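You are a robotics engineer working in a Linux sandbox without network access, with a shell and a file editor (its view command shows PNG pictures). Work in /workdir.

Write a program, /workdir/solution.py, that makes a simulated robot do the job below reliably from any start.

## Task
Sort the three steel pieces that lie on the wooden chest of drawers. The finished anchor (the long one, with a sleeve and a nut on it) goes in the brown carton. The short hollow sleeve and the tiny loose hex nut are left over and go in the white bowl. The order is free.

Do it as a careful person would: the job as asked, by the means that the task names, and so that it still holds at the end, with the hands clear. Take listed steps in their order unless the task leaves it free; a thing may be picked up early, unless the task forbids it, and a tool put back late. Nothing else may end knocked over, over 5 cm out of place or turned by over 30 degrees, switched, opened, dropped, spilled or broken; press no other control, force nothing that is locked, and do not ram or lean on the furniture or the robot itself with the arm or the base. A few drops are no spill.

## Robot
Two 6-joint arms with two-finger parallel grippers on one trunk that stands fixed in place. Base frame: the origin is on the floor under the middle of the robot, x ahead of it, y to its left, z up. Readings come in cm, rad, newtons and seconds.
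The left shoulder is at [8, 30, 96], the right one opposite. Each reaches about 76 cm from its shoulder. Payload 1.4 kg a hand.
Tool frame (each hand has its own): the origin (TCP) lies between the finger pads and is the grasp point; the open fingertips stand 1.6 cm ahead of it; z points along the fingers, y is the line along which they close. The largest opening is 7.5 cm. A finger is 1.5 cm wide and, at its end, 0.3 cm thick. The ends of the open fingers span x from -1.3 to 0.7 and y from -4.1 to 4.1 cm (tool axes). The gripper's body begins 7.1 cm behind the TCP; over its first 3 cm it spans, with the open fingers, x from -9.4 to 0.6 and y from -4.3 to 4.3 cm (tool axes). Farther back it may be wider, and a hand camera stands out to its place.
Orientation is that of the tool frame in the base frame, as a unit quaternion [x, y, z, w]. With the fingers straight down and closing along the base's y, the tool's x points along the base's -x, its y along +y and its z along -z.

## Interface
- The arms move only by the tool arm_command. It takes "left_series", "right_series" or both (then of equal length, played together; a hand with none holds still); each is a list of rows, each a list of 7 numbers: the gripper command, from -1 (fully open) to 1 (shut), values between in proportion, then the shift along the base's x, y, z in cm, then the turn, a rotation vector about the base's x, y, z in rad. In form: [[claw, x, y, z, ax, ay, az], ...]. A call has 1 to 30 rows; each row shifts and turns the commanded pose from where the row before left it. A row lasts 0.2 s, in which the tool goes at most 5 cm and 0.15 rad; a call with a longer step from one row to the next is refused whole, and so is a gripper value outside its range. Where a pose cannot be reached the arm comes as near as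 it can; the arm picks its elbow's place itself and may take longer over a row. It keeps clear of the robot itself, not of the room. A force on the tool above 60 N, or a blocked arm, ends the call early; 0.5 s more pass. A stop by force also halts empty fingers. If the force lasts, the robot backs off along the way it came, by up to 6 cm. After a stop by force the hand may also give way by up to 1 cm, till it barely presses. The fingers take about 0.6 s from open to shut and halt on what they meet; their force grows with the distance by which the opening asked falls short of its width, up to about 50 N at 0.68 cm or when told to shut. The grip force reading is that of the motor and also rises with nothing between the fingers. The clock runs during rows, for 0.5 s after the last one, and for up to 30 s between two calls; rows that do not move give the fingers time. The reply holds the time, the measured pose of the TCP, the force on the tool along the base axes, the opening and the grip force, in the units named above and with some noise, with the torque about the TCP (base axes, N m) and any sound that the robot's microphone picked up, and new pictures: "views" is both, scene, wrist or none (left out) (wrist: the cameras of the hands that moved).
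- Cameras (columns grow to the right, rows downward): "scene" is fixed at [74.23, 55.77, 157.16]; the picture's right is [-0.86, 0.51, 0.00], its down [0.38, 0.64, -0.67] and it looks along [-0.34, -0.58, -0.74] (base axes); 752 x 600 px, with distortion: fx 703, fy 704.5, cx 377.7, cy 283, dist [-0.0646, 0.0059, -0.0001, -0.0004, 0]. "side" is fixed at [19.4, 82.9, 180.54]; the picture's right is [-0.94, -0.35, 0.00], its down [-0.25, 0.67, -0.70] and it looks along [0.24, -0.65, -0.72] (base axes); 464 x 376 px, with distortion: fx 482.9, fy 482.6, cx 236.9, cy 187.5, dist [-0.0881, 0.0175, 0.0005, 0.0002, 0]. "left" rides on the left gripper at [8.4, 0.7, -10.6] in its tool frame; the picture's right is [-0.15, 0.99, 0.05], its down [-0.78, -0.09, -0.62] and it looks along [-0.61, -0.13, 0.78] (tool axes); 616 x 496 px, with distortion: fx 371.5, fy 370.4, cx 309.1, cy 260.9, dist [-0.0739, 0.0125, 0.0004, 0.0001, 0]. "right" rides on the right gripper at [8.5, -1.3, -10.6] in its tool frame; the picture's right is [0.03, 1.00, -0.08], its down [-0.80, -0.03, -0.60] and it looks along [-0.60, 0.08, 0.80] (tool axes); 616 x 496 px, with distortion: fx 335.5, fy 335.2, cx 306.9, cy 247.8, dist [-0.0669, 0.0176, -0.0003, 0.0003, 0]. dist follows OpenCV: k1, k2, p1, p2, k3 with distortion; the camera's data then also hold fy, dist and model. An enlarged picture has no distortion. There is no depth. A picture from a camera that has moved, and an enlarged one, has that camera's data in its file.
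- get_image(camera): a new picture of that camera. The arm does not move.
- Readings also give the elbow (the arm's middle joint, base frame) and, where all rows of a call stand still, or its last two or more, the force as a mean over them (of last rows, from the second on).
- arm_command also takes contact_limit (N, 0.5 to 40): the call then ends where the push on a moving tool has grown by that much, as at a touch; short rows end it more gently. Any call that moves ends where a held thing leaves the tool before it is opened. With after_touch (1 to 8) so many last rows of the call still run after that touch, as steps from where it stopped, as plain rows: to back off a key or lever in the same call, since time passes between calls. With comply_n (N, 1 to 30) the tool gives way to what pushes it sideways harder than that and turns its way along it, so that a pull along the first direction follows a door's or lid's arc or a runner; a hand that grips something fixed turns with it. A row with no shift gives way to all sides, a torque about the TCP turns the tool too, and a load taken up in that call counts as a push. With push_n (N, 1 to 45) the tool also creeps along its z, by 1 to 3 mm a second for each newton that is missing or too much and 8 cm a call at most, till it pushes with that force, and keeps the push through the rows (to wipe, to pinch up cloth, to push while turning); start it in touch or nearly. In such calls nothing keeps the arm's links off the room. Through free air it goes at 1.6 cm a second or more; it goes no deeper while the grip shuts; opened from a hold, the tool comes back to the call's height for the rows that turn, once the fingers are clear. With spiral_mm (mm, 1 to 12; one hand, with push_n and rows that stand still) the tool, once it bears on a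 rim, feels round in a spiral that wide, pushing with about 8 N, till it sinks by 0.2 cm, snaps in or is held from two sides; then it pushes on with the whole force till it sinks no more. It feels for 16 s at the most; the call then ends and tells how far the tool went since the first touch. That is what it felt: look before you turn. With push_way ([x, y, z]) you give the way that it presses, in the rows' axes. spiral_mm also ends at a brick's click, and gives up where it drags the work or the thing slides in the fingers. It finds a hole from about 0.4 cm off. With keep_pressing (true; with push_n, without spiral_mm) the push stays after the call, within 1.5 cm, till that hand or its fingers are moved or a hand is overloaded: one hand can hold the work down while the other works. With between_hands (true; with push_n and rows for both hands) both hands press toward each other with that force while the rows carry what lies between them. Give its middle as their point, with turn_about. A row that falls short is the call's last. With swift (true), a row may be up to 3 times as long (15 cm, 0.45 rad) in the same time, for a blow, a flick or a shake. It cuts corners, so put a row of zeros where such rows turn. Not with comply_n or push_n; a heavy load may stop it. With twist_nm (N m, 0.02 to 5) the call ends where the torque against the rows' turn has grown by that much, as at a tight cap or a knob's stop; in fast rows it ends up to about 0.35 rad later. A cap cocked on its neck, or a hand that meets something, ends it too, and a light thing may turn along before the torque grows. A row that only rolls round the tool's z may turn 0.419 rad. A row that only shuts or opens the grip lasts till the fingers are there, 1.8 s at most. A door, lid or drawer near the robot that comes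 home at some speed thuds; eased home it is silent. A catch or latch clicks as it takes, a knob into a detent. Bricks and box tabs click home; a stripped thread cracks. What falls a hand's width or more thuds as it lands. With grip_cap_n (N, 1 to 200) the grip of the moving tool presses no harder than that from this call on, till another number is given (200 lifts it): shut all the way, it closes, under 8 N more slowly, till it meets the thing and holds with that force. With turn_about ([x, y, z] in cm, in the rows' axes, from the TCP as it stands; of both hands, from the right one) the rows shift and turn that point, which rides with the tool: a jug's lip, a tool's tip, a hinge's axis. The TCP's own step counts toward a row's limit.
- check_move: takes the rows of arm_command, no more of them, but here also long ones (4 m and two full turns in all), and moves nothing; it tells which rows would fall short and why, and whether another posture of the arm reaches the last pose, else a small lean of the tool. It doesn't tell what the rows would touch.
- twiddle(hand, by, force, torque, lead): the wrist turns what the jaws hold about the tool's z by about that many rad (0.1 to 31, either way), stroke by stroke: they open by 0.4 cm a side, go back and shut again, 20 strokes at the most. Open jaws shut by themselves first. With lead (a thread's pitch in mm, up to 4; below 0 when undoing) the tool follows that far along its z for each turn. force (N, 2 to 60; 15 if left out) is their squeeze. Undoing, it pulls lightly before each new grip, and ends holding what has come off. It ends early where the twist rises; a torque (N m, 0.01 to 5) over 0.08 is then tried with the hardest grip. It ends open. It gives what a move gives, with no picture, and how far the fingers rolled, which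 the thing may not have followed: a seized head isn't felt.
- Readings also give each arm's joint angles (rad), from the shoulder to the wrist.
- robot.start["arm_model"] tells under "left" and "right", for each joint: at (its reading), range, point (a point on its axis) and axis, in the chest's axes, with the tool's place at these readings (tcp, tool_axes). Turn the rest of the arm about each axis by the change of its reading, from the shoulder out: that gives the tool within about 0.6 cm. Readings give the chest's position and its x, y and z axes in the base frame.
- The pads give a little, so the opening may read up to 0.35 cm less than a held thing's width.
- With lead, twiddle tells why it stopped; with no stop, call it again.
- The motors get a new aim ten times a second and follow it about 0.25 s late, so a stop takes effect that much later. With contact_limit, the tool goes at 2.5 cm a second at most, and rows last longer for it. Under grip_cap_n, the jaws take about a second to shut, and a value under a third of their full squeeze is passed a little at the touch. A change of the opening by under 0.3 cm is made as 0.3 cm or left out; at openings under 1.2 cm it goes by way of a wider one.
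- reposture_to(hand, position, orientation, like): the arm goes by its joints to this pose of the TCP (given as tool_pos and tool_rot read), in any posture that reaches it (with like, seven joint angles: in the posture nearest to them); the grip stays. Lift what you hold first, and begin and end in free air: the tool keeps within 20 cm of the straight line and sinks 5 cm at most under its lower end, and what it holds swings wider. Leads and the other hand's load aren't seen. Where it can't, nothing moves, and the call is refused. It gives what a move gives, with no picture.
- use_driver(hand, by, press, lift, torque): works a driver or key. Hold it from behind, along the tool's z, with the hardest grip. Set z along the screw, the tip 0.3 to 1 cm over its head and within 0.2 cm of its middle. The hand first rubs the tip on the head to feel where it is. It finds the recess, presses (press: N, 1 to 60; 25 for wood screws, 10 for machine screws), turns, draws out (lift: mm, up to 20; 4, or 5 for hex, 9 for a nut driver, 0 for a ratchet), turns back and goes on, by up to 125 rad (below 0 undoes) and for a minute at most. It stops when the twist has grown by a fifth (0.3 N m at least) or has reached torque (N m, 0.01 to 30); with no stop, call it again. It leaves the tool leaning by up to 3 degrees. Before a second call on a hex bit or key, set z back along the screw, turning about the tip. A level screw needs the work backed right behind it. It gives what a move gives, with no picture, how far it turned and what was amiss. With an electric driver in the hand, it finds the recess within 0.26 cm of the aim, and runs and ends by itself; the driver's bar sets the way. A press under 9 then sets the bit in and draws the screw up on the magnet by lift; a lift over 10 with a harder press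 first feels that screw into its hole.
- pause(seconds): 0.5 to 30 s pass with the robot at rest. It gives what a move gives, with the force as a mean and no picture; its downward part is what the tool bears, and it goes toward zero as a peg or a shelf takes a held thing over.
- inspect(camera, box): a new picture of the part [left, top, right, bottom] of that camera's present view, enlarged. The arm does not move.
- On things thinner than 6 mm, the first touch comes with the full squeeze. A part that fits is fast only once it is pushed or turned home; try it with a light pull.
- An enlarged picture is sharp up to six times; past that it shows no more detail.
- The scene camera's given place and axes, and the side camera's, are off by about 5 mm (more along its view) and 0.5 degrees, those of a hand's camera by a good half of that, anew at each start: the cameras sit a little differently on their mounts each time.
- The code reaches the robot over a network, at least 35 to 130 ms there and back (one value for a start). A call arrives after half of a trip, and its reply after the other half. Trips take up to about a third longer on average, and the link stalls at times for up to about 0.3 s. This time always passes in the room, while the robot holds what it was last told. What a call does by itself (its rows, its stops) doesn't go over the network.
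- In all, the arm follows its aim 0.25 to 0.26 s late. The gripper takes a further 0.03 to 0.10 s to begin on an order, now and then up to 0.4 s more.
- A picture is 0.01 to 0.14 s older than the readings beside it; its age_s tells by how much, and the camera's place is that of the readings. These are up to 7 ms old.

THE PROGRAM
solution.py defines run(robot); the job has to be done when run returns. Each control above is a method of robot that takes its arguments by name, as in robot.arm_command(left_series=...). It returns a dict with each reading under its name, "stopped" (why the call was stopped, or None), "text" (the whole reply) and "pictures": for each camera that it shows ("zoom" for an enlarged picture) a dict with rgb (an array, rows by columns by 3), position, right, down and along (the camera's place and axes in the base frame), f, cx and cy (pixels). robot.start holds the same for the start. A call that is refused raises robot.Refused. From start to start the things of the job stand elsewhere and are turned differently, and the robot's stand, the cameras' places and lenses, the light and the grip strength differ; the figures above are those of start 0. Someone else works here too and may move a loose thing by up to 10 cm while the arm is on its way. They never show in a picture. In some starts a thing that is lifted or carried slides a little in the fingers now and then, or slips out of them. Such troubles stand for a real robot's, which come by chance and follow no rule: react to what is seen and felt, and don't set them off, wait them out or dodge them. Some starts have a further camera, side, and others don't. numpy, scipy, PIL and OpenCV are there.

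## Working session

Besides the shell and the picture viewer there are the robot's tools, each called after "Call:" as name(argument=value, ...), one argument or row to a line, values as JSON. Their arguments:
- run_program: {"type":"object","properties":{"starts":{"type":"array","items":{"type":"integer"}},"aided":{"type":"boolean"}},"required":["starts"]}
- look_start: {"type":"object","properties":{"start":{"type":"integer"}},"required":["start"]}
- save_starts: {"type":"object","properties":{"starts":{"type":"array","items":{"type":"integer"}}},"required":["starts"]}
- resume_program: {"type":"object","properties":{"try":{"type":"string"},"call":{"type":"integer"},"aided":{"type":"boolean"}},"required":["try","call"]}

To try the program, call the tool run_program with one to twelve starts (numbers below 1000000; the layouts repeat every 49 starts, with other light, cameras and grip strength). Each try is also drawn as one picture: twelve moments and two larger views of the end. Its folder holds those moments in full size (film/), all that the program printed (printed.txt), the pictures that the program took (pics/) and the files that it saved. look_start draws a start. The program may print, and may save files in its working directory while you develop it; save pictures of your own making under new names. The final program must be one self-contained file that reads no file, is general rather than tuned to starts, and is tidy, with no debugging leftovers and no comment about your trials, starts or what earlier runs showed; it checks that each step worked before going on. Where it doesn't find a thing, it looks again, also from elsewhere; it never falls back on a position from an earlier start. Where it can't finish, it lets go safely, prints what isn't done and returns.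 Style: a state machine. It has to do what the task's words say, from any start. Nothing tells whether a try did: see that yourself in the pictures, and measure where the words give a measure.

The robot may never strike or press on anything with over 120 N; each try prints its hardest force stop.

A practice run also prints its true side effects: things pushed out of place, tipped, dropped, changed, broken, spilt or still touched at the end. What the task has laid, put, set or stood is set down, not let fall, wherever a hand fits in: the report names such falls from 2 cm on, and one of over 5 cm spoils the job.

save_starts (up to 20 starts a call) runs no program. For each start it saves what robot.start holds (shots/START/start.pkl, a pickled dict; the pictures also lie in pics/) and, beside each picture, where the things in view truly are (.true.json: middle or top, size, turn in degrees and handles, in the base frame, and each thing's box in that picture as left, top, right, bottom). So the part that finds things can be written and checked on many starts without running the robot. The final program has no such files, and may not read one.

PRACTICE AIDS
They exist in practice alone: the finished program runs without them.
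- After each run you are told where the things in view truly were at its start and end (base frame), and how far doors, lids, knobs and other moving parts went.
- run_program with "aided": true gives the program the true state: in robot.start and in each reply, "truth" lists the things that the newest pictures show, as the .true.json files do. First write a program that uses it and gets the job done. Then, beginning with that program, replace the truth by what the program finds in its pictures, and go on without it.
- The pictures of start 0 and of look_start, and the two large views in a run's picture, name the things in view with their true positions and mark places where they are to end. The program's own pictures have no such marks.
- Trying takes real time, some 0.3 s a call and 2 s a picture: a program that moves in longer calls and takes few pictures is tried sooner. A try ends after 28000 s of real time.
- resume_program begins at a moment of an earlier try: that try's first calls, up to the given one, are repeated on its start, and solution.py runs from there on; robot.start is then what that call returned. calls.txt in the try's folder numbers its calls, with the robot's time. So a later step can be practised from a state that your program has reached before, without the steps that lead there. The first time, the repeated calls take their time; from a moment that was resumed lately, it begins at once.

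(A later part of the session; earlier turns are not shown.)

View /workdir/dev/m.png

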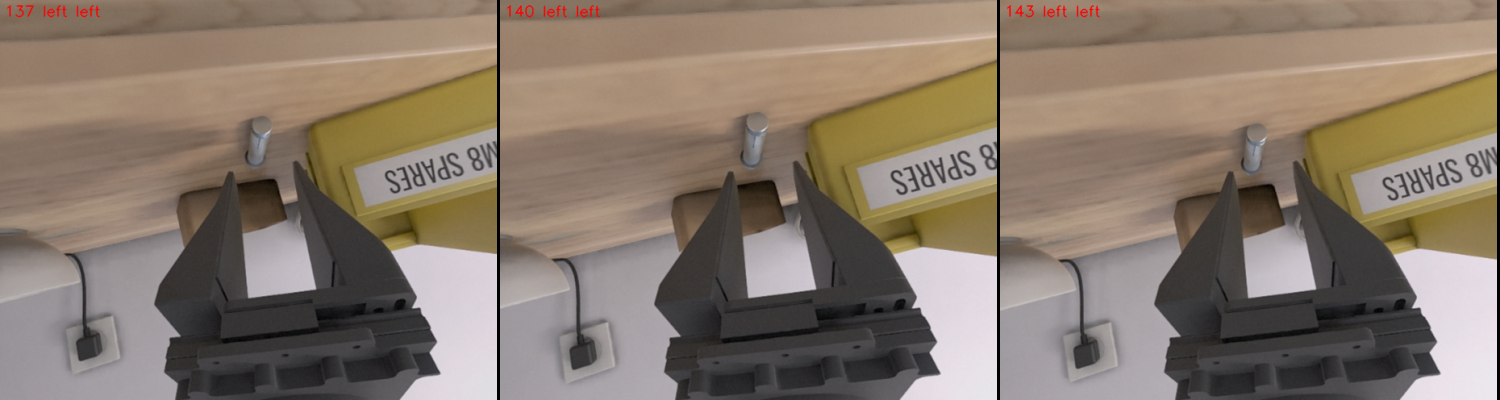

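```bash
cd /workdir/dev; wc -l src/*.py; cat build.sh; cat src/30_arm.py
```

```text
  111 src/00_head.py
  252 src/10_view.py
  204 src/20_things.py
  145 src/25_pieces.py
  255 src/30_arm.py
  183 src/40_plan.py
  302 src/50_job.py
 1452 total
#!/bin/bash
# build.sh [final|dev|noside]
cd /workdir/dev
cat src/*.py > ../solution.py
if [ "$1" != final ]; then cat rec.py >> ../solution.py; echo "SAVE=True; SLIP=${2:-0}" >> ../solution.py
  if [ "$1" = noside ]; then echo "DROP=('side',)" >> ../solution.py; else echo "DROP=()" >> ../solution.py; fi; fi
python -c "exec(open('/workdir/solution.py').read())" && wc -l ../solution.py
# ---------------------------------------------------------------------------------------------
# The arms
# ---------------------------------------------------------------------------------------------

FULL_OPENING = 7.5
SQUEEZE = 18  # newtons
TIP = np.array([0.55, 0.0, 1.55])  # tool axes: between those corners of the fingers that lie lowest
ACROSS = np.array([0.0, 1.0, 0.0])
Load = namedtuple("Load", "beads radius")  # a held piece, as a row of spheres in the tool's axes


def attitude(heading, tilt, roll=0.0, lean=0.0):
    """The fingers point down, tilted toward the heading and leaning to its side."""
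    return spin(2, heading) @ spin(0, lean) @ spin(1, np.pi - tilt) @ spin(2, roll)


def hand_spheres():
    """Rows of x, y, z (tool axes, shut), radius, and the share of the opening that adds to y."""
    spheres = [(-4.4, 0, -12, 3, 0), (-4.4, 0, -16.6, 3, 0)]
    spheres += [(x, 0, -12, 1, 0) for x in (1, 3.5, 6)]
    spheres += [(x, 0, -8.2, 1.2, 0) for x in (-0.5, -8.3)]
    for side in (-1, 1):
        spheres += [(x, side * 3.3, -8.2, 1.2, 0) for x in (-0.5, -3.1, -5.7, -8.3)]
        for back in (0, 0.7, 1.5, 2.4, 3.4, 4.5, 5.7, 7):
            radius = 0.18 + 0.135 * back
            spheres.append((0.6 - radius, side * radius, 1.42 - back, radius, side / 2))
            spheres.append((-0.4 - 1.2 * back, side * radius / 2, 1.42 - back,
                            0.1 + radius / 2, side / 2))
    return np.array(spheres)


class Chain:
    """Kinematics of an arm, with joint angles that count from the arm standing straight up."""

    USED = [0, 1, 3, 4, 5, 6]

    def __init__(self, start, hand):
        model, chest = start["arm_model"][hand], np.array(start["chest position"])
        point = np.array(model["point"])[self.USED] + chest
        axis = np.array(model["axis"])[self.USED]
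        tcp, rot = np.array(model["tcp"]) + chest, np.array(model["tool_axes"]).T
        self.base = at_height(point[0, :2], point[1, 2])
        self.offset = length(point[1] - self.base)
        self.links = (length(point[2] - point[1]), length(point[3] - point[2]),
                      length(np.cross(point[4] - point[3], axis[4])))
        wrist = point[5] + axis[5] * ((point[4] - point[5]) @ axis[5])
        self.tool = (tcp - wrist) @ rot
        self.bias = np.zeros(6)
        self.zero, self.at = self.inverse(tcp, rot), np.array(model["at"])[self.USED]
        plane = spin(2, self.zero[0]) @ spin(1, self.zero[1:4].sum())
        own_axes = np.array([UP, plane[:, 1], plane[:, 1], plane[:, 1], plane[:, 0], rot[:, 2]])
        self.sign = np.sign((own_axes * axis).sum(1))
        ends = np.array([self.angles(end) for end in np.transpose(model["range"])])
        self.low, self.high = ends.min(0) + 0.07, ends.max(0) - 0.07
        self.low[2] = 0.2  # the elbow stays bent

    def angles(self, reading):
        return self.zero + self.sign * (np.array(reading)[self.USED] - self.at)

    @staticmethod
    def wrist_angles(turn, rot):
        """The pitch of the last link and the angles of the two joints behind it."""
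        own = spin(2, -turn) @ rot
        return (np.arctan2(own[..., 0, 2], own[..., 2, 2]) % (2 * np.pi),
                -np.arcsin(own[..., 1, 2].clip(-1, 1)), np.arctan2(own[..., 1, 0], own[..., 1, 1]))

    def inverse(self, pos, rot):
        """Joint angles for poses of the TCP. Out of reach, the elbow's angle is negative."""
        wrist = pos - rot @ self.tool - self.base
        turn = np.arctan2(wrist[..., 1], wrist[..., 0])
        pitch, swing, roll = self.wrist_angles(turn, rot)
        upper, fore, last = self.links
        out = length(wrist[..., :2]) - self.offset - last * np.sin(pitch)
        up = wrist[..., 2] - last * np.cos(pitch)
        cosine = (out ** 2 + up ** 2 - upper ** 2 - fore ** 2) / (2 * upper * fore)
        elbow = np.arccos(cosine.clip(-1, 1)) - 2 * (cosine - 1).clip(0, 0.5)
        shoulder = np.arctan2(out, up) - np.angle(upper + fore * np.exp(1j * elbow))
        angles = turn, shoulder, elbow, pitch - shoulder - elbow, swing, roll
        return np.stack(angles, -1) - self.bias

    def frames(self, joints):
        """The joints' places from shoulder to wrist, and the axes of the last link and the tool."""
        joints = joints + self.bias
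        turn = spin(2, joints[..., 0])
        places = [self.base + self.offset * turn[..., 0]]
        for index, link in enumerate(self.links):
            axes = turn @ spin(1, joints[..., 1:index + 2].sum(-1))
            places.append(places[-1] + link * axes[..., 2])
        return places, axes, axes @ spin(0, joints[..., 4]) @ spin(2, joints[..., 5])

    def forward(self, joints):
        places, _, rot = self.frames(joints)
        return places[-1] + rot @ self.tool, rot

    def tip(self, joints):
        pos, rot = self.forward(joints)
        return pos + rot @ TIP

    def strain(self, joints):
        """How far the joints lie outside their comfortable ranges."""
        return np.maximum(self.low - joints, joints - self.high).clip(0).sum(-1)

    def adjust(self, joints, pos, rot):
        """Offsets the wrist's joints and shifts the base so that the joints give this pose."""
        pitch, swing, roll = self.wrist_angles(joints[0], rot)
        self.bias = np.r_[0, 0, 0, pitch - joints[1:4].sum(), swing - joints[4], roll - joints[5]]
        self.base = self.base + pos - self.forward(joints)[0]


class Arm:
    """One arm. `nominal` gives poses as the robot reads them, `chain` as they are on the chart."""

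    def __init__(self, robot, hand):
        self.robot, self.hand = robot, hand
        self.nominal, self.chain = Chain(robot.start, hand), Chain(robot.start, hand)
        self.reply, self.opening, self.load = robot.start, FULL_OPENING, None
        self.aim = self.joints
        view = View(robot.start["pictures"][hand])
        rot = Rotation.from_quat(self.reading("tool_rot")).as_matrix()
        self.eye, self.eye_rot = (view.pos - self.reading("tool_pos")) @ rot, rot.T @ view.rot
        self.spheres = np.vstack([hand_spheres(), [*(self.eye - 1.2 * self.eye_rot[:, 2]), 2, 0]])

    def reading(self, name):
        return self.reply[f"{self.hand}_{name}"]

    @property
    def joints(self):
        return self.nominal.angles(self.reading("joint angles"))

    @property
    def tip(self):
        return self.chain.tip(self.joints)

    @property
    def holding(self):
        return self.opening == 0 and 0.15 < self.reading("grip_width") < 2.2

    def hull(self, joints, opening, load=None):
        """Centres and radii of spheres that stand for the arm, the hand and its load."""
        (_, elbow, bend, wrist), axes, rot = self.chain.frames(joints)
        spheres = self.spheres
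        if load is not None:
            spheres = np.vstack([spheres, [(*bead, load.radius, 0) for bead in load.beads]])
        own = spheres[:, :3] + np.multiply.outer(opening, spheres[:, 4:] * ACROSS)
        links = [bend + share * (elbow - bend) for share in (0, 0.3, 0.6)]
        motor = [wrist - ahead * axes[..., 0] for ahead in (3, 7)]
        centres = carried(own + self.chain.tool, wrist, rot), np.stack(links + motor, -2)
        return np.concatenate(centres, -2), np.r_[spheres[:, 3], 4.5, 3.5, 3.5, 3.4, 3.4]

    def station(self, angles):
        """The posture with the given angles, the first of which turns toward the robot's middle."""
        return np.r_[angles, 0, 0] * [-np.sign(self.nominal.base[1]), 1, 1, 1, 1, 1]

    def shifted(self, joints, shift):
        pos, rot = self.chain.forward(joints)
        goal = self.chain.inverse(pos + shift, rot)
        lack = max(self.chain.low[2] - goal[2], 0)  # out of reach, the arm points the right way
        goal += lack * np.array([0, -0.5, 1, -0.5, 0, 0])
        return goal.clip(self.chain.low, self.chain.high)

    def is_near(self, goal):
        (here, there), rot = self.chain.forward(np.array([self.joints, goal]))
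        return length(there - here) < 2.5 and length(turn_between(*rot)) < 0.2

    def camera_pose(self, joints):
        pos, rot = self.chain.forward(joints)
        return pos + rot @ self.eye, rot @ self.eye_rot

    def picture(self):
        view = View(self.robot.get_image(camera=self.hand)["pictures"][self.hand])
        return view.moved(*self.camera_pose(self.joints))

    def calibrate(self, view, joints):
        """Takes the camera's pose in the view as the true one for these joint angles."""
        rot = view.rot @ self.eye_rot.T
        self.chain.adjust(joints, view.pos - rot @ self.eye, rot)

    def calibrate_eye(self, views):
        """Corrects the camera's place on the hand by where the open fingertips show."""
        red = np.max([view.log[..., 0] for view in views], 0)  # only the fingers are dark in all
        tips = TIP + np.outer([-1, 1], ACROSS) * (self.reading("grip_width") / 2 + 0.19)
        seen = []
        for pixel in views[0].moved(self.eye, self.eye_rot).project(tips):
            grid = pixel + np.dstack(np.meshgrid(*[np.arange(-28, 28, 0.25)] * 2))
            window = sample(red, grid)
            dark, bright = np.percentile(window[-16:], 10), np.percentile(window[:100], 25)
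            _, labels = cv2.connectedComponents((window < (dark + bright) / 2).astype(np.uint8))
            finger = grid[labels == labels[-1, window[-1].argmin()]]
            top = finger[:, 1].min()
            seen.append([finger[finger[:, 1] < top + 3, 0].mean(), top])
        fit = least_squares(
            lambda eye: (views[0].moved(eye, self.eye_rot).project(tips) - seen).ravel(), self.eye)
        if abs(fit.fun).max() < 2 and length(fit.x - self.eye) < 1.6:
            self.eye = fit.x

    def command(self, steps):
        grip = np.full(len(steps), 1 - 2 * self.opening / FULL_OPENING)
        series = {f"{self.hand}_series": np.c_[grip, steps].tolist()}
        self.reply = self.robot.arm_command(**series, grip_cap_n=SQUEEZE)
        reason = self.reply["stopped"]
        if reason or "out of reach" in self.reply["text"]:
            self.stay()
            raise Trouble(f"the {self.hand} arm ended its move early: {reason or 'out of reach'}")

    def stay(self):
        """Makes the present pose the commanded one, from which further steps count."""
        self.aim = self.joints
        self.reply = self.robot.reposture_to(
            hand=self.hand, position=self.reading("tool_pos"), orientation=self.reading("tool_rot"),
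            like=self.reading("joint angles"))

    def move(self, *goals, pace=2.5):
        """Goes through the postures, by at most `pace` in a row."""
        path = [self.aim]
        for goal in goals:
            pos, rot = self.nominal.forward(np.linspace(path[-1], goal, 11))
            shift, turn = length(np.diff(pos, axis=0)), length(turn_between(rot[:-1], rot[1:]))
            rows = 1 + int(10 * max(shift.max() / pace, turn.max() / 0.1))
            path += list(np.linspace(path[-1], goal, rows + 1)[1:])
        pos, rot = self.nominal.forward(np.array(path))
        steps = np.c_[np.diff(pos, axis=0), turn_between(rot[:-1], rot[1:])]
        for first in range(0, len(steps), 30):
            self.command(steps[first:first + 30])
        self.aim = path[-1]

    def set_opening(self, opening):
        self.opening = opening
        self.command(np.zeros((3, 6)))

    def settle(self, goal):
        """Makes up for the distance by which the soft joints stay short of the goal."""
        for _ in range(2):
            if length(self.tip - self.chain.tip(goal)) > 0.35:
                self.move(self.aim + 0.8 * (goal - self.joints), pace=0.25)

    def feel(self, origin, goal, step, within):
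        """Creeps from one posture to another, till it is there or lags too far behind its aim.

        Over the last stretch, `within`, a light touch is enough to end the move.
        """
        start, way = self.chain.tip(origin), self.chain.tip(goal) - self.chain.tip(origin)
        total, stalled = length(way), False
        for _ in range(int((total + 5) / step)):
            done, aimed = (self.chain.tip(np.array([self.joints, self.aim])) - start) @ way / total
            if done > total - 0.2:
                return True
            if aimed - done > (0.9 if stalled and done > total - within else 2.0):
                break
            stray = self.joints - origin - (goal - origin) * done / total
            advance = (goal - origin) * min(step, total - done) / total
            self.move(self.aim + advance - (0.2 if stalled else 0.7) * stray, pace=0.2)
            stalled = (self.tip - start) @ way / total - done < 0.25 * step
        return False
```

```bash
cd /workdir/dev; cat src/50_job.py
```

```text
# ---------------------------------------------------------------------------------------------
# The job
# ---------------------------------------------------------------------------------------------

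# Postures high before the chest: the turn toward the middle, then shoulder, elbow and wrist.
PARKED = (0.0, -0.35, 1.55, 1.68)
WATCHING = (0.24, -0.13, 1.12, 1.7)
INWARD = (0.73, -0.1, 1.17, 1.7)
REACHING = (0.63, 0.3, 0.65, 1.7)

WORKPLACE = ((38, 88), (-46, 38))
TILES = [((x, x + 25), (y, y + 42)) for x in (34, 55) for y in (-42, -4)]
ASIDE = {"nut": 1.3, "sleeve": -1.2, "anchor": 0.0}  # the nut and the sleeve lie side by side
MOST_TROUBLES, MOST_TROUBLES_A_PIECE, MOST_SEARCHES = 30, 8, 2


class State(Enum):
    STOW = auto()
    SURVEY = auto()
    CHOOSE = auto()
    SEARCH = auto()
    APPROACH = auto()
    DESCEND = auto()
    GRIP = auto()
    CARRY = auto()
    SET_DOWN = auto()
    PUT_BACK = auto()
    WITHDRAW = auto()
    RECOVER = auto()
    END = auto()


class Job:
    """The state machine. Each state is the method of its name, which returns the next state."""

    def __init__(self, robot):
        self.robot = robot
        self.left, self.right = self.arms = Arm(robot, "left"), Arm(robot, "right")
        self.cameras = [FixedCamera(robot, name)
                        for name in ("scene", "side") if name in robot.start["pictures"]]
        self.room = self.arm = self.name = self.grasp = self.lowering = None
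        self.to_do = ["nut", "sleeve", "anchor"]
        self.troubles, self.searches, self.fresh_hold = Counter(), 0, False

    def run(self):
        state = State.STOW
        while state is not State.END:
            try:
                state = getattr(self, state.name.lower())()
            except (Trouble, self.robot.Refused) as trouble:
                print(f"{state.name}: {trouble}")
                self.troubles[self.name] += 1
                state = State.RECOVER
        for name in self.to_do:
            print(f"Not done: the {name} is not known to be in the {self.destination(name)}.")
        if not self.to_do:
            print("Done: the anchor is in the carton, the sleeve and the nut are in the bowl.")

    @staticmethod
    def destination(name):
        return "carton" if name == "anchor" else "bowl"

    def container(self, name):
        return getattr(self.room, self.destination(name))

    def look(self, arm):
        """A picture from the hand, by which the arm also learns where it truly is."""
        view = arm.picture()
        fitted = self.room.chart.register(view)
        if fitted is not None:
            arm.calibrate(fitted, arm.joints)
        return fitted or view

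    def look_around(self):
        return [self.look(arm) for arm in self.arms] + [c.picture(WORKPLACE) for c in self.cameras]

    def follow_piece(self, views, forms=FORMS):
        """Updates the places of the pieces in sight; tells how far the one to be taken moved."""
        seen, pieces = self.room.sight_pieces(views, forms), self.room.pieces
        pieces.update({name: seen[name] for name in pieces if name in seen})
        before, self.grasp.piece = self.grasp.piece, pieces[self.name]
        return length(self.grasp.piece.centre - before.centre)

    def stow(self):
        """Takes the hands out of the cameras' way: the left one up first, the right one back."""
        (x, y, z), _ = self.left.chain.forward(self.left.joints)
        raised = self.left.chain.inverse(np.array([x - 1, y, max(z, 101)]), attitude(0, 0.21))
        self.left.move(raised, self.left.station(PARKED))
        (x, y, z), _ = self.right.chain.forward(self.right.joints)
        drawn_back = self.right.chain.inverse(np.array([min(x, 27), y, z]), attitude(0, 0.05))
        self.right.move(drawn_back, self.right.station(PARKED))
        return State.SURVEY

    def survey(self):
        """Charts the top, calibrates the hands and finds the containers and obstacles."""
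        tiles = [self.cameras[0].picture(tile) for tile in TILES]
        overviews = [camera.picture(WORKPLACE) for camera in self.cameras]
        stations = (INWARD, REACHING, WATCHING) if self.troubles else (INWARD, WATCHING)
        shots = []
        for arm in (self.right, self.left):
            for station in stations:
                arm.move(arm.station(station))
                shots.append((arm, arm.joints, arm.picture()))
            arm.calibrate_eye([view for _, _, view in shots[-len(stations):]])
        height = find_height(tiles, [view for _, _, view in shots])
        if height is None:
            raise Trouble("the top of the chest was not found")
        chart, views = Chart(tiles, height), []
        for arm, joints, view in shots:
            fitted = chart.register(view.moved(*arm.camera_pose(joints)))
            if fitted is not None:
                arm.calibrate(fitted, joints)
                views.append(fitted)
        chart.find_front(views)
        views = [c.calibrate(view, chart) for c, view in zip(self.cameras, overviews)] + views
        for view in views:
            chart.add(view)
        room = Room(chart)
        room.find_solids(views)
        if room.carton.state is None or room.bowl.state is None:
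            raise Trouble("the carton or the bowl was not found")
        if len(room.solids) < 4 and not self.troubles:
            raise Trouble("the bin or the lamp was not found")
        self.room = room
        return State.CHOOSE

    def take_stock(self, views):
        """Notes which pieces lie where, and returns those that can be taken next."""
        self.room.follow_solids(views)
        self.room.pieces = {}
        for name, piece in self.room.sight_pieces(views).items():
            holders = [solid for solid in self.room.loose_solids if solid.holds(piece)]
            if self.container(name) in holders:
                self.to_do = [other for other in self.to_do if other != name]
            elif not holders and (name in self.to_do or piece.support > 1):
                self.room.pieces[name] = piece
                self.to_do += [name] * (name not in self.to_do)
        return [name for name in self.to_do
                if name in self.room.pieces and self.troubles[name] < MOST_TROUBLES_A_PIECE]

    def plan(self, names):
        """Takes the piece that has given least trouble, with the arm that suits it."""
        self.name, self.searches = min(names, key=self.troubles.__getitem__), 0
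        piece, container = self.room.pieces[self.name], self.container(self.name)
        options = []
        for arm in sorted(self.arms, key=lambda arm: length(arm.chain.base - piece.centre)):
            far = length((container.pos - arm.chain.base)[:2])
            tilt = np.interp(far, (52, 66), (0.3, 0.45 if self.name == "nut" else 0.62))
            grasp = Grasp(arm, self.room, piece, tilt)
            load = grasp.load(grasp.posture(0))
            lowering = SetDown(arm, self.room, container, load, ASIDE[self.name])
            options.append((grasp.cost + lowering.cost, arm, grasp, lowering))
            if options[-1][0] < 6:
                break
        _, self.arm, self.grasp, self.lowering = min(options, key=lambda option: option[0])
        return State.APPROACH

    def choose(self):
        """Checks what has been achieved and picks the next piece."""
        names = self.take_stock(self.look_around())
        if names:
            return self.plan(names)
        return State.SEARCH if self.to_do else State.END

    def search(self):
        """Looks for missing pieces from further places."""
        if self.searches == MOST_SEARCHES:
            return State.END
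        self.searches += 1
        views = []
        for arm in self.arms:
            for station in (INWARD, REACHING, PARKED):
                arm.move(*route(arm, self.room, arm.station(station)))
                views.append(self.look(arm))
        views += [camera.picture(WORKPLACE) for camera in self.cameras]
        for arm in self.arms:
            arm.move(arm.station(WATCHING))
        names = self.take_stock(views)
        return self.plan(names) if names else State.CHOOSE

    def approach(self):
        """Brings the hand over the piece, wherever that is by now."""
        arm, grasp = self.arm, self.grasp
        for _ in range(4):
            if not grasp.feasible:
                raise Trouble(f"the hand can't get at the {self.name}")
            arm.opening = grasp.opening
            arm.move(*route(arm, self.room, grasp.posture(Grasp.HOVER)))
            views = self.look_around()
            self.room.follow_solids(views)
            self.follow_piece(views)
            grasp.improve()
            if arm.is_near(grasp.posture(Grasp.HOVER)):
                return State.DESCEND
        raise Trouble(f"the hand did not come to rest over the {self.name}")

    def descend(self):
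        """Sets the fingertips down on the top, one on each side of the piece."""
        arm, grasp = self.arm, self.grasp
        arm.opening = grasp.opening
        forms = [piece.form for piece in self.room.pieces.values()]
        for attempt in range(4):
            arm.move(grasp.posture(Grasp.NEAR), pace=1.2)
            arm.settle(grasp.posture(Grasp.NEAR))
            moved = self.follow_piece([self.look(arm)], forms)
            if moved < 0.8:
                arm.feel(grasp.posture(Grasp.NEAR), grasp.posture(-0.8), 0.35, 1.1)
                moved = self.follow_piece([self.look(arm)], forms)
                if grasp.miss(arm.joints) < 1 + 0.3 * attempt:
                    return State.GRIP
            if moved > 2:
                break
        raise Trouble(f"the {self.name} is not between the fingers")

    def grip(self):
        arm = self.arm
        arm.move(arm.shifted(arm.aim, 0.3 * UP))  # eases the pressure on the top
        arm.set_opening(0)
        if not arm.holding:
            raise Trouble(f"the fingers missed the {self.name}")
        arm.load = self.lowering.load = self.grasp.load(arm.joints)
        self.fresh_hold = True
        del self.room.pieces[self.name]
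        self.lowering.improve()
        arm.move(self.grasp.posture(Grasp.LIFTED), pace=1.0)
        return State.CARRY

    def check_load(self):
        if not self.arm.holding:
            raise Trouble(f"the {self.name} slipped out")

    def carry(self):
        """Brings the piece over its container, wherever that is by now."""
        arm, lowering = self.arm, self.lowering
        for _ in range(4):
            self.check_load()
            if not lowering.feasible:
                raise Trouble(f"the hand can't get into the {lowering.container.name}")
            arm.move(*route(arm, self.room, lowering.ends()[0]))
            self.room.follow_solids(self.look_around())
            lowering.improve()
            if arm.is_near(lowering.ends()[0]):
                return State.SET_DOWN
        raise Trouble(f"the hand did not come to rest over the {lowering.container.name}")

    def set_down(self):
        """Lowers the piece as far as it goes, and lets go of it."""
        arm, lowering = self.arm, self.lowering
        above, below = lowering.ends()
        arm.move(above, pace=1.0)
        arm.settle(above)
        if arm.feel(above, below, 0.8, 1.0):
            arm.feel(below, arm.shifted(below, -UP), 0.4, 1.5)
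        self.check_load()
        if lowering.fall(arm.joints) > min(lowering.fall(below) + 1.6, 4.8):
            raise Trouble(f"the {self.name} did not get low enough")
        arm.set_opening(SetDown.OPENING)
        arm.load = None
        self.to_do.remove(self.name)
        arm.move(below, above, pace=1.0)
        return State.WITHDRAW

    def put_back(self):
        """Lays the piece down again where it was taken."""
        arm, near = self.arm, self.grasp.posture(Grasp.NEAR)
        arm.move(*route(arm, self.room, near))
        arm.feel(near, self.grasp.posture(-0.8), 0.35, 1.5)
        arm.set_opening(SetDown.OPENING)
        arm.load = None
        arm.move(near, pace=1.0)
        return State.WITHDRAW

    def withdraw(self):
        self.arm.move(*route(self.arm, self.room, self.arm.station(WATCHING)))
        self.arm.set_opening(FULL_OPENING)
        return State.CHOOSE

    def recover(self):
        """Frees the hand after a trouble, and goes on with the piece or looks for it anew."""
        if self.room is None:
            return State.STOW if self.troubles[None] < 3 else State.END
        if sum(self.troubles.values()) > MOST_TROUBLES:
            return State.END
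        arm = self.arm
        in_container = arm.load is not None and self.lowering.container.inside(arm.tip) > 1
        if not arm.holding:
            if in_container:
                self.to_do.remove(self.name)  # CHOOSE takes it up again if it lies outside
            arm.load = None
            arm.set_opening(max(arm.opening, SetDown.OPENING))
        if in_container and self.lowering.feasible:
            arm.move(self.lowering.ends()[0], pace=1.0)
        else:
            arm.move(arm.shifted(arm.joints, 2.5 * UP), pace=1.0)
        if not arm.holding:
            return State.WITHDRAW
        once_more, self.fresh_hold = self.fresh_hold, False
        return State.CARRY if once_more else State.PUT_BACK


def run(robot):
    Job(robot).run()
```

```bash
cd /workdir/dev; cat src/00_head.py src/25_pieces.py src/40_plan.py
```

```text
"""Sorts three steel pieces: the anchor into the carton, the sleeve and the nut into the bowl.

The scene camera gives a chart of the wood grain on top of the chest. Pictures from the hands are
matched to that chart, which tells where each hand truly is. The containers, the obstacles and the
pieces are fitted as simple solids, the grasps and set-downs are planned against those, and a state
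machine (class Job) carries the steps out and checks each of them.

Lengths are in cm and angles in rad, in the base frame unless a name or comment says otherwise.
"""
import copy
from collections import Counter, namedtuple
from enum import Enum, auto
from functools import cached_property

import cv2
import numpy as np
from scipy.optimize import least_squares
from scipy.spatial.transform import Rotation

UP = np.array([0.0, 0.0, 1.0])
USUAL_HEIGHT = 86.0  # the sizes of things are given for a chest of this height and scale with it


class Trouble(Exception):
    """A step did not work out."""


# ---------------------------------------------------------------------------------------------
# Geometry and image helpers
# ---------------------------------------------------------------------------------------------

def spin(axis, angle):
    """Rotation matrices about the coordinate axis 0, 1 or 2."""
    angle = np.asarray(angle, float)
    i, j = (axis + 1) % 3, (axis + 2) % 3
    matrix = np.zeros(angle.shape + (3, 3))
    matrix[..., axis, axis] = 1
    matrix[..., i, i] = matrix[..., j, j] = np.cos(angle)
    matrix[..., j, i] = np.sin(angle)
    matrix[..., i, j] = -np.sin(angle)
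    return matrix


def turn_between(first, second):
    """Rotation vectors that take the orientations `first` to `second`."""
    return Rotation.from_matrix(second @ np.swapaxes(first, -1, -2)).as_rotvec()


def carried(points, pos, rot):
    """Points of a body (n by 3) for each of the body's poses."""
    return pos[..., None, :] + points @ np.swapaxes(rot, -1, -2)


def at_height(xy, z):
    xy = np.asarray(xy, float)
    return np.concatenate([xy, np.broadcast_to(z, xy.shape[:-1])[..., None]], -1)


def circle(count):
    angle = np.arange(count) * 2 * np.pi / count
    return np.stack([np.cos(angle), np.sin(angle)], -1)


def extent(outline):
    """How far a flat outline reaches in each of 16 directions."""
    return (outline @ circle(16).T).max(-2)


def length(vectors):
    return np.sqrt(np.einsum("...i,...i", vectors, vectors))


def box_distance(points, half_sides):
    """Signed distance from a box round the origin."""
    over = abs(points) - half_sides
    return length(over.clip(0)) + np.minimum(over.max(-1), 0)


def closeness(gaps, margin):
    """0 if all gaps keep the margin, 1 if the least is nil, and more for an overlap."""
    return (1 - gaps.min(-1) / margin).clip(0) ** 2


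def blur(image, sigma):
    return cv2.GaussianBlur(np.asarray(image, np.float32), (0, 0), sigma)


def disc(radius):
    return cv2.getStructuringElement(cv2.MORPH_ELLIPSE, (2 * radius + 1,) * 2)


def sample(image, pixels):
    """The image at a two-dimensional array of pixel positions; zero outside it."""
    where = np.clip(pixels, -9, 9999).astype(np.float32)
    return cv2.remap(np.asarray(image, np.float32), where, None, cv2.INTER_LINEAR)


def minimise(cost, seeds, spread, bounds, rounds, brood):
    """Random search that breeds from the best candidates with a shrinking spread."""
    random = np.random.default_rng(0)
    pool, costs = seeds, cost(seeds)
    for shrink in np.geomspace(1, 0.06, rounds):
        best = np.argsort(costs)[:int(8 + 20 * shrink)]
        parent, ahead, behind = pool[random.choice(best, (3, brood))]
        scatter = shrink * spread * random.standard_normal(parent.shape)
        share = random.random((brood, 1)) ** 2
        young = np.clip(parent + share * scatter + 0.7 * (1 - share) * (ahead - behind), *bounds)
        pool, costs = np.concatenate([pool[best], young]), np.r_[costs[best], cost(young)]
    return pool[costs.argmin()], costs.min()


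# ---------------------------------------------------------------------------------------------
# The steel pieces, and the room as a whole
# ---------------------------------------------------------------------------------------------

Blob = namedtuple("Blob", "view outline weight")
Form = namedtuple("Form", "name half_length radius upright likelihood")
FORMS = (Form("anchor", 3.0, 0.62, False, 1.0),
         Form("sleeve", 2.08, 0.57, False, 1.0), Form("sleeve", 2.08, 0.57, True, 0.6),
         Form("nut", 0.3, 0.68, True, 1.0), Form("nut", 0.3, 0.68, False, 0.93))


class Piece:
    """A steel piece on the top, as a cylinder. Its state is x, y, yaw and scale."""

    MARGIN = 0.8

    def __init__(self, form, floor, blob):
        self.form, self.floor, self.blobs, self.support = form, floor, [], 0.0
        rims = np.concatenate([at_height(form.radius * circle(16), end * form.half_length)
                               for end in (-1, 1)])
        self.rims = rims if form.upright else rims[:, ::-1]
        self.rest = self.rims[:, 2].max()
        shadow = blob.view.meet(blob.outline, floor + self.rest)[:, :2]
        middle, sides, angle = cv2.minAreaRect(shadow.astype(np.float32))
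        yaw = np.radians(angle + 90 * (sides[0] < sides[1]))
        self.state = np.array([*middle, yaw, floor / USUAL_HEIGHT])

    @property
    def centre(self):
        return at_height(self.state[:2], self.floor + self.rest * self.state[3])

    @property
    def axis(self):
        return UP if self.form.upright else spin(2, np.arctan(np.tan(self.state[2])))[:, 0]

    @property
    def size(self):
        """Half the length, and the radius."""
        return self.state[3] * np.array([self.form.half_length, self.form.radius])

    def distance(self, points):
        along = (points - self.centre) @ self.axis
        across = length(points - self.centre - along[..., None] * self.axis)
        return box_distance(np.stack([along, across], -1), self.size)

    def misfit(self, state, blob):
        """How far the outline overshoots the blob in each direction, in standard errors."""
        pos = at_height(state[:2], self.floor + self.rest * state[3])
        outline = blob.view.project(carried(self.rims * state[3], pos, spin(2, state[2])))
        over = extent(outline) - extent(blob.outline)
        return over / (1 + 0.07 * blob.view.focal[0] / length(pos - blob.view.pos))

    def mismatch(self, blob):
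        return np.mean(self.misfit(self.state, blob) ** 2)

    def fit(self, blobs_by_view):
        """Fits the piece to the best blob of each view that has one like it."""
        nearest = (min(blobs, key=self.mismatch) for blobs in blobs_by_view if blobs)
        self.blobs = [blob for blob in nearest if self.mismatch(blob) < 20]

        def misfits(state):
            odd_size = 30 * (state[3] - self.floor / USUAL_HEIGHT)
            return np.hstack([odd_size] + [b.weight * self.misfit(state, b) for b in self.blobs])

        self.state = least_squares(misfits, self.state, ftol=1e-3).x
        belief = self.form.likelihood / (1 + (misfits(self.state)[0] / 4) ** 4)
        self.support = belief * sum(b.weight / (1 + self.mismatch(b)) for b in self.blobs)

    def excludes(self, other):
        return (self.distance(other.centre) < 0.4
                or any(mine is theirs for mine in self.blobs for theirs in other.blobs))


class Room:
    """What is known of the top of the chest and of the things on it."""

    def __init__(self, chart):
        self.chart, self.pieces = chart, {}
        self.carton = Box("carton", "card", [5.78, 4.34, 5.3])
        self.bowl = Bowl("bowl", "pale", [7.42, 7.42, 6.85])
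        self.bin = Bin("bin", "yellow", [11.8, 7.4, 12.5])
        self.lamp = Lamp("lamp", "pale", [8.5, 8.5, 1.6])

    @property
    def solids(self):
        return [s for s in (self.bowl, self.bin, self.carton, self.lamp) if s.state is not None]

    @property
    def loose_solids(self):
        return [solid for solid in self.solids if solid is not self.lamp]

    def free_spots(self, solid):
        """Where on the top the solid could stand."""
        spots = self.chart.points[::8, ::8].reshape(-1, 3)
        spots = spots[self.chart.covers(spots, 12.0) & solid.may_stand(spots, self.chart)]
        for other in self.solids:
            if other is not solid:
                spots = spots[other.inside(spots) < -2]
        return spots

    def find_solids(self, views):
        for solid in (self.bowl, self.bin, self.carton, self.lamp):
            if solid.state is None:
                solid.find(views, self.free_spots(solid))
        if self.lamp.state is not None:
            self.lamp.state[2] = np.arcsin(self.chart.inward[1])

    def follow_solids(self, views):
        for solid in self.loose_solids:
            solid.follow(views, self.free_spots(solid))

    def blobs(self, view):
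        """The steel-coloured patches on the top; those that may be partly hidden weigh less."""
        found = []
        for outline in view.outlines:
            rim = view.meet(outline, self.chart.height + 0.5)
            if self.chart.covers(rim.mean(0)):
                rays = (view.pos - rim) / length(view.pos - rim)[:, None]
                sight_lines = rim + np.arange(1, 30, 0.5)[:, None, None] * rays
                hidden = any(solid.distance(sight_lines).min() < 0.3 for solid in self.solids)
                found.append(Blob(view, outline, 0.3 if hidden else 1.0))
        return found

    def sight_pieces(self, views, forms=FORMS):
        """The pieces that the views show at the level of the top, by name."""
        blobs_by_view = [self.blobs(view) for view in views]
        guesses = [Piece(form, self.chart.height, blob)
                   for blobs in blobs_by_view for blob in blobs for form in forms]
        for guess in guesses:
            guess.fit(blobs_by_view)
        accepted = []
        for guess in sorted(guesses, key=lambda guess: -guess.support):
            if guess.support > 0.3 and not any(other.excludes(guess) for other in accepted):
                accepted.append(guess)
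        return {piece.form.name: piece for piece in reversed(accepted)}

    def crowding(self, centres, radii, extra, but=None):
        """The closeness of sets of spheres to the top and to the things on it, summed up."""
        bulk = (radii > 0.9) & (self.chart.depth(centres) > -radii - 2)
        over_top = np.where(bulk, centres[..., 2] - self.chart.height, np.inf)
        return closeness(over_top - radii, 1.5 + extra) + sum(
            closeness(thing.distance(centres) - radii, thing.MARGIN + extra)
            for thing in self.solids + list(self.pieces.values()) if thing is not but)


# ---------------------------------------------------------------------------------------------
# Planning
# ---------------------------------------------------------------------------------------------

class Plan:
    """A choice of some numbers, within their LIMITS, that has the least cost."""

    def __init__(self, arm, room):
        self.arm, self.room = arm, room
        self.choice, self.cost = np.mean(self.LIMITS, 1), np.inf
        self.improve(0)

    @property
    def feasible(self):
        return self.cost < self.MOST_COST

    def improve(self, gain=0.3):
        """Chooses anew, if that lowers the cost by the gain."""
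        low, high = np.transpose(self.LIMITS)
        seeds = np.random.default_rng(0).triangular(low, (low + high) / 2, high, (1500, len(low)))
        choice, cost = minimise(self.costs, np.vstack([self.choice, seeds]), (high - low) / 8,
                                (low, high), 25, 200)
        self.cost = self.costs(self.choice[None])[0]
        if cost < self.cost - gain:
            self.choice, self.cost = choice, cost


class Grasp(Plan):
    """How the fingers come down astride a piece, with their tips on the top.

    If the piece lies too close to a neighbour, they ease that aside as they come down, by `shove`.
    """

    Choice = namedtuple("Choice", "heading tilt lean along opening back aside shove")
    LIMITS = Choice((-1.9, 1.9), (0.05, 0.75), (-0.12, 0.12), (-0.6, 0.6), (2.6, 5.0), (-0.2, 1.4),
                    (-1.0, 1.0), (-6.0, 4.8))
    MOST_COST = 30
    NEAR, LIFTED, HOVER = 2.0, 2.8, 6.5

    def __init__(self, arm, room, piece, tilt):
        self.piece, self.wanted_tilt = piece, tilt
        self.neighbour = max(room.loose_solids, key=lambda solid: solid.inside(piece.centre))
        ways = at_height(circle(36), 0)
        self.toward_neighbour = ways[self.neighbour.inside(piece.centre + ways).argmax()]
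        super().__init__(arm, room)

    @property
    def opening(self):
        return self.Choice(*self.choice).opening

    def postures(self, choices, rise):
        choice = self.Choice(*choices.T)
        turn = spin(2, choice.heading)
        rot = attitude(choice.heading, choice.tilt, lean=choice.lean)
        behind = np.minimum(0.15 / np.tan(choice.tilt), 0.45 if self.piece.form.upright else 0.25)
        slant = max(rise - self.NEAR, 0)
        offset = np.stack([-behind - slant * choice.back, slant * choice.aside,
                           rise + abs(choice.lean) * choice.opening / 2], -1)
        spot = self.piece.centre + np.outer(choice.along, self.piece.size[0] * self.piece.axis)
        if rise > self.NEAR:
            spot -= np.outer(choice.shove.clip(0), self.toward_neighbour)
        tip = at_height(spot[:, :2], self.piece.floor) + (turn @ offset[..., None])[..., 0]
        return self.arm.chain.inverse(tip - rot @ TIP, rot)

    def posture(self, rise):
        """The joint angles with the fingertips that far above the top."""
        return self.postures(self.choice[None], rise)[0]

    def costs(self, choices):
        choice, neighbour = self.Choice(*choices.T), self.neighbour
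        shove = np.outer(choice.shove.clip(0), self.toward_neighbour)
        across = spin(2, choice.heading)[..., 1]
        tips = self.piece.centre + np.outer([-0.5, 0.5], choice.opening)[..., None] * across
        total = 4 * np.sqrt(length(shove)) + 30 * neighbour.inside(tips - shove).clip(0).sum(0)
        for rise, extra in ((self.HOVER, 1.5), (self.LIFTED, 0.4), (0, 0.2)):
            joints = self.postures(choices, rise)
            centres, radii = self.arm.hull(joints, choice.opening)
            crowding = self.room.crowding(centres, radii, extra, but=neighbour)
            if rise == 0:  # the neighbour has given way by then, and the fingers have to shut
                centres = np.hstack([centres, self.arm.hull(joints, 0)[0]]) - shove[:, None]
                radii = np.tile(radii, 2)
            crowding += closeness(neighbour.distance(centres) - radii, neighbour.MARGIN + extra)
            total += 4 * crowding + 3 * crowding ** 3 + 100 * self.arm.chain.strain(joints)
        oblong = self.piece.form.half_length > self.piece.form.radius
        askew = oblong * across @ self.piece.axis
        return (total + 6 * askew ** 2 + 30 * askew ** 6 + 60 * choice.lean ** 2
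                + 8 * (choice.tilt - self.wanted_tilt) ** 2 + 3 * choice.along ** 2
                + 0.3 * (choice.opening - 4) ** 2 + (choice.back - 0.6) ** 2 + choice.aside ** 2
                + 0.5 * joints[:, 4] ** 2 + 0.3 * joints[:, 5] ** 2)

    def miss(self, joints):
        """How far the fingertips are from their place, as a multiple of what does no harm."""
        offset = self.arm.chain.tip(joints) - self.arm.chain.tip(self.posture(0))
        ahead = 0.25 + 0.2 * self.piece.size[0] * (not self.piece.form.upright)
        return abs(offset @ spin(2, self.Choice(*self.choice).heading) / [ahead, 0.7, 0.5]).max()

    def load(self, joints):
        """The piece as it lies in the fingers once they have shut in this posture."""
        pos, rot = self.arm.chain.forward(joints)
        centre, axis = np.array([self.piece.centre - pos, self.piece.axis]) @ rot * (1 - ACROSS)
        half_length, radius = self.piece.size
        reach = max(half_length - radius / 2, 0) * axis / length(axis)
        return Load(np.linspace(centre - reach, centre + reach, 5), radius)


class SetDown(Plan):
    """How a load is lowered into a container, at best `aside` to the left of its middle."""

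    Choice = namedtuple("Choice", "x y rise heading tilt roll slant_x slant_y raised_tilt")
    LIMITS = Choice((-4, 4), (-4, 4), (-2, 4), (-1.9, 1.9), (0.0, 1.2), (-1.6, 1.6), (-1.2, 0.8),
                    (-1.0, 1.0), (-0.15, 0.3))
    MOST_COST = 50
    OPENING = 2.6

    def __init__(self, arm, room, container, load, aside):
        self.container, self.load, self.aside = container, load, aside
        super().__init__(arm, room)

    def postures(self, choices):
        """The postures above the rim and at the bottom, and the load's beads at the bottom."""
        choice, container = self.Choice(*choices.T), self.container
        rot = attitude(choice.heading, choice.tilt, choice.roll)
        raised = attitude(choice.heading, choice.tilt + choice.raised_tilt, choice.roll)
        centre = self.load.beads.mean(0)
        corners = [(x, side * self.OPENING / 2, TIP[2]) for x in (-0.55, 0.55) for side in (-1, 1)]
        spot = container.pos + at_height(choices[:, :2], 0)
        beads = carried(self.load.beads - centre, spot, rot)
        underside = np.hstack([beads - self.load.radius * UP, carried(corners - centre, spot, rot)])
        rise = (container.bottom(underside) - underside[..., 2]).max(1) + choice.rise.clip(0)
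        over_rim = container.floor + container.size[2] + 2.5
        climb = (over_rim - underside[..., 2].min(1) - rise).clip(1)
        low = spot + np.outer(rise, UP)
        high = low + climb[:, None] * at_height(np.c_[choice.slant_x, choice.slant_y], 1)
        return (self.arm.chain.inverse(high - raised @ centre, raised),
                self.arm.chain.inverse(low - rot @ centre, rot), beads + rise[:, None, None] * UP)

    def ends(self):
        above, below, _ = self.postures(self.choice[None])
        return above[0], below[0]

    def fall(self, joints):
        """How far the middle of the load would fall from these postures."""
        pos, rot = self.arm.chain.forward(joints)
        height = (pos + rot @ self.load.beads.mean(0))[..., 2]
        return height - self.load.radius - self.container.bottom(self.container.pos)

    def costs(self, choices):
        choice = self.Choice(*choices.T)
        above, below, beads = self.postures(choices)
        joints = np.linspace(above, below, 4)
        crowding = self.room.crowding(*self.arm.hull(joints, self.OPENING, self.load), 0.5).max(0)
        astray = (1 + self.load.radius - self.container.inside(beads).min(1)).clip(0)
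        fall = self.fall(below).clip(0)
        off_place = length(choices[:, :2] - self.aside * spin(2, choice.heading)[:, :2, 1])
        return (2 * crowding + 100 * crowding ** 3 + 10 * astray ** 2 + 0.5 * fall + 0.5 * fall ** 2
                + 100 * self.arm.chain.strain(joints).sum(0) + 0.15 * off_place ** 2
                + 0.5 * (choice.slant_x ** 2 + choice.slant_y ** 2) + 3 * choice.raised_tilt ** 2
                + 0.5 * below[:, 4] ** 2 + 0.3 * below[:, 5] ** 2)


def route(arm, room, goal):
    """Postures that lead to the goal, clear of all things and with the load over the top."""
    start = arm.joints
    middle = (start + goal) / 2

    def costs(vias):
        joints = np.concatenate([np.linspace(start, vias, 9), np.linspace(vias, goal, 9)[1:]])
        tips = arm.chain.tip(joints)
        risk = room.crowding(*arm.hull(joints[1:-1], arm.opening, arm.load), 1.5)
        risk += (room.chart.height + 2 - tips[1:-1, :, 2]).clip(0)
        if arm.load is not None:
            risk += 0.1 * (4 - room.chart.depth(tips[1:-1])).clip(0)
        detour = length(np.diff(tips, axis=0)).sum(0) - length(tips[-1] - tips[0])
        return (10 * (risk.mean(0) + risk.max(0)) + 100 * arm.chain.strain(vias) + 0.05 * detour
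                + 0.3 * length(vias - middle) ** 2)

    if costs(middle[None])[0] < 0.3:
        return [goal]
    seeds = middle + np.vstack([np.zeros(6), np.random.default_rng(0).normal(0, 0.2, (200, 6))])
    via, _ = minimise(costs, seeds, np.full(6, 0.15), (arm.chain.low, arm.chain.high), 8, 80)
    return [via, goal]
```

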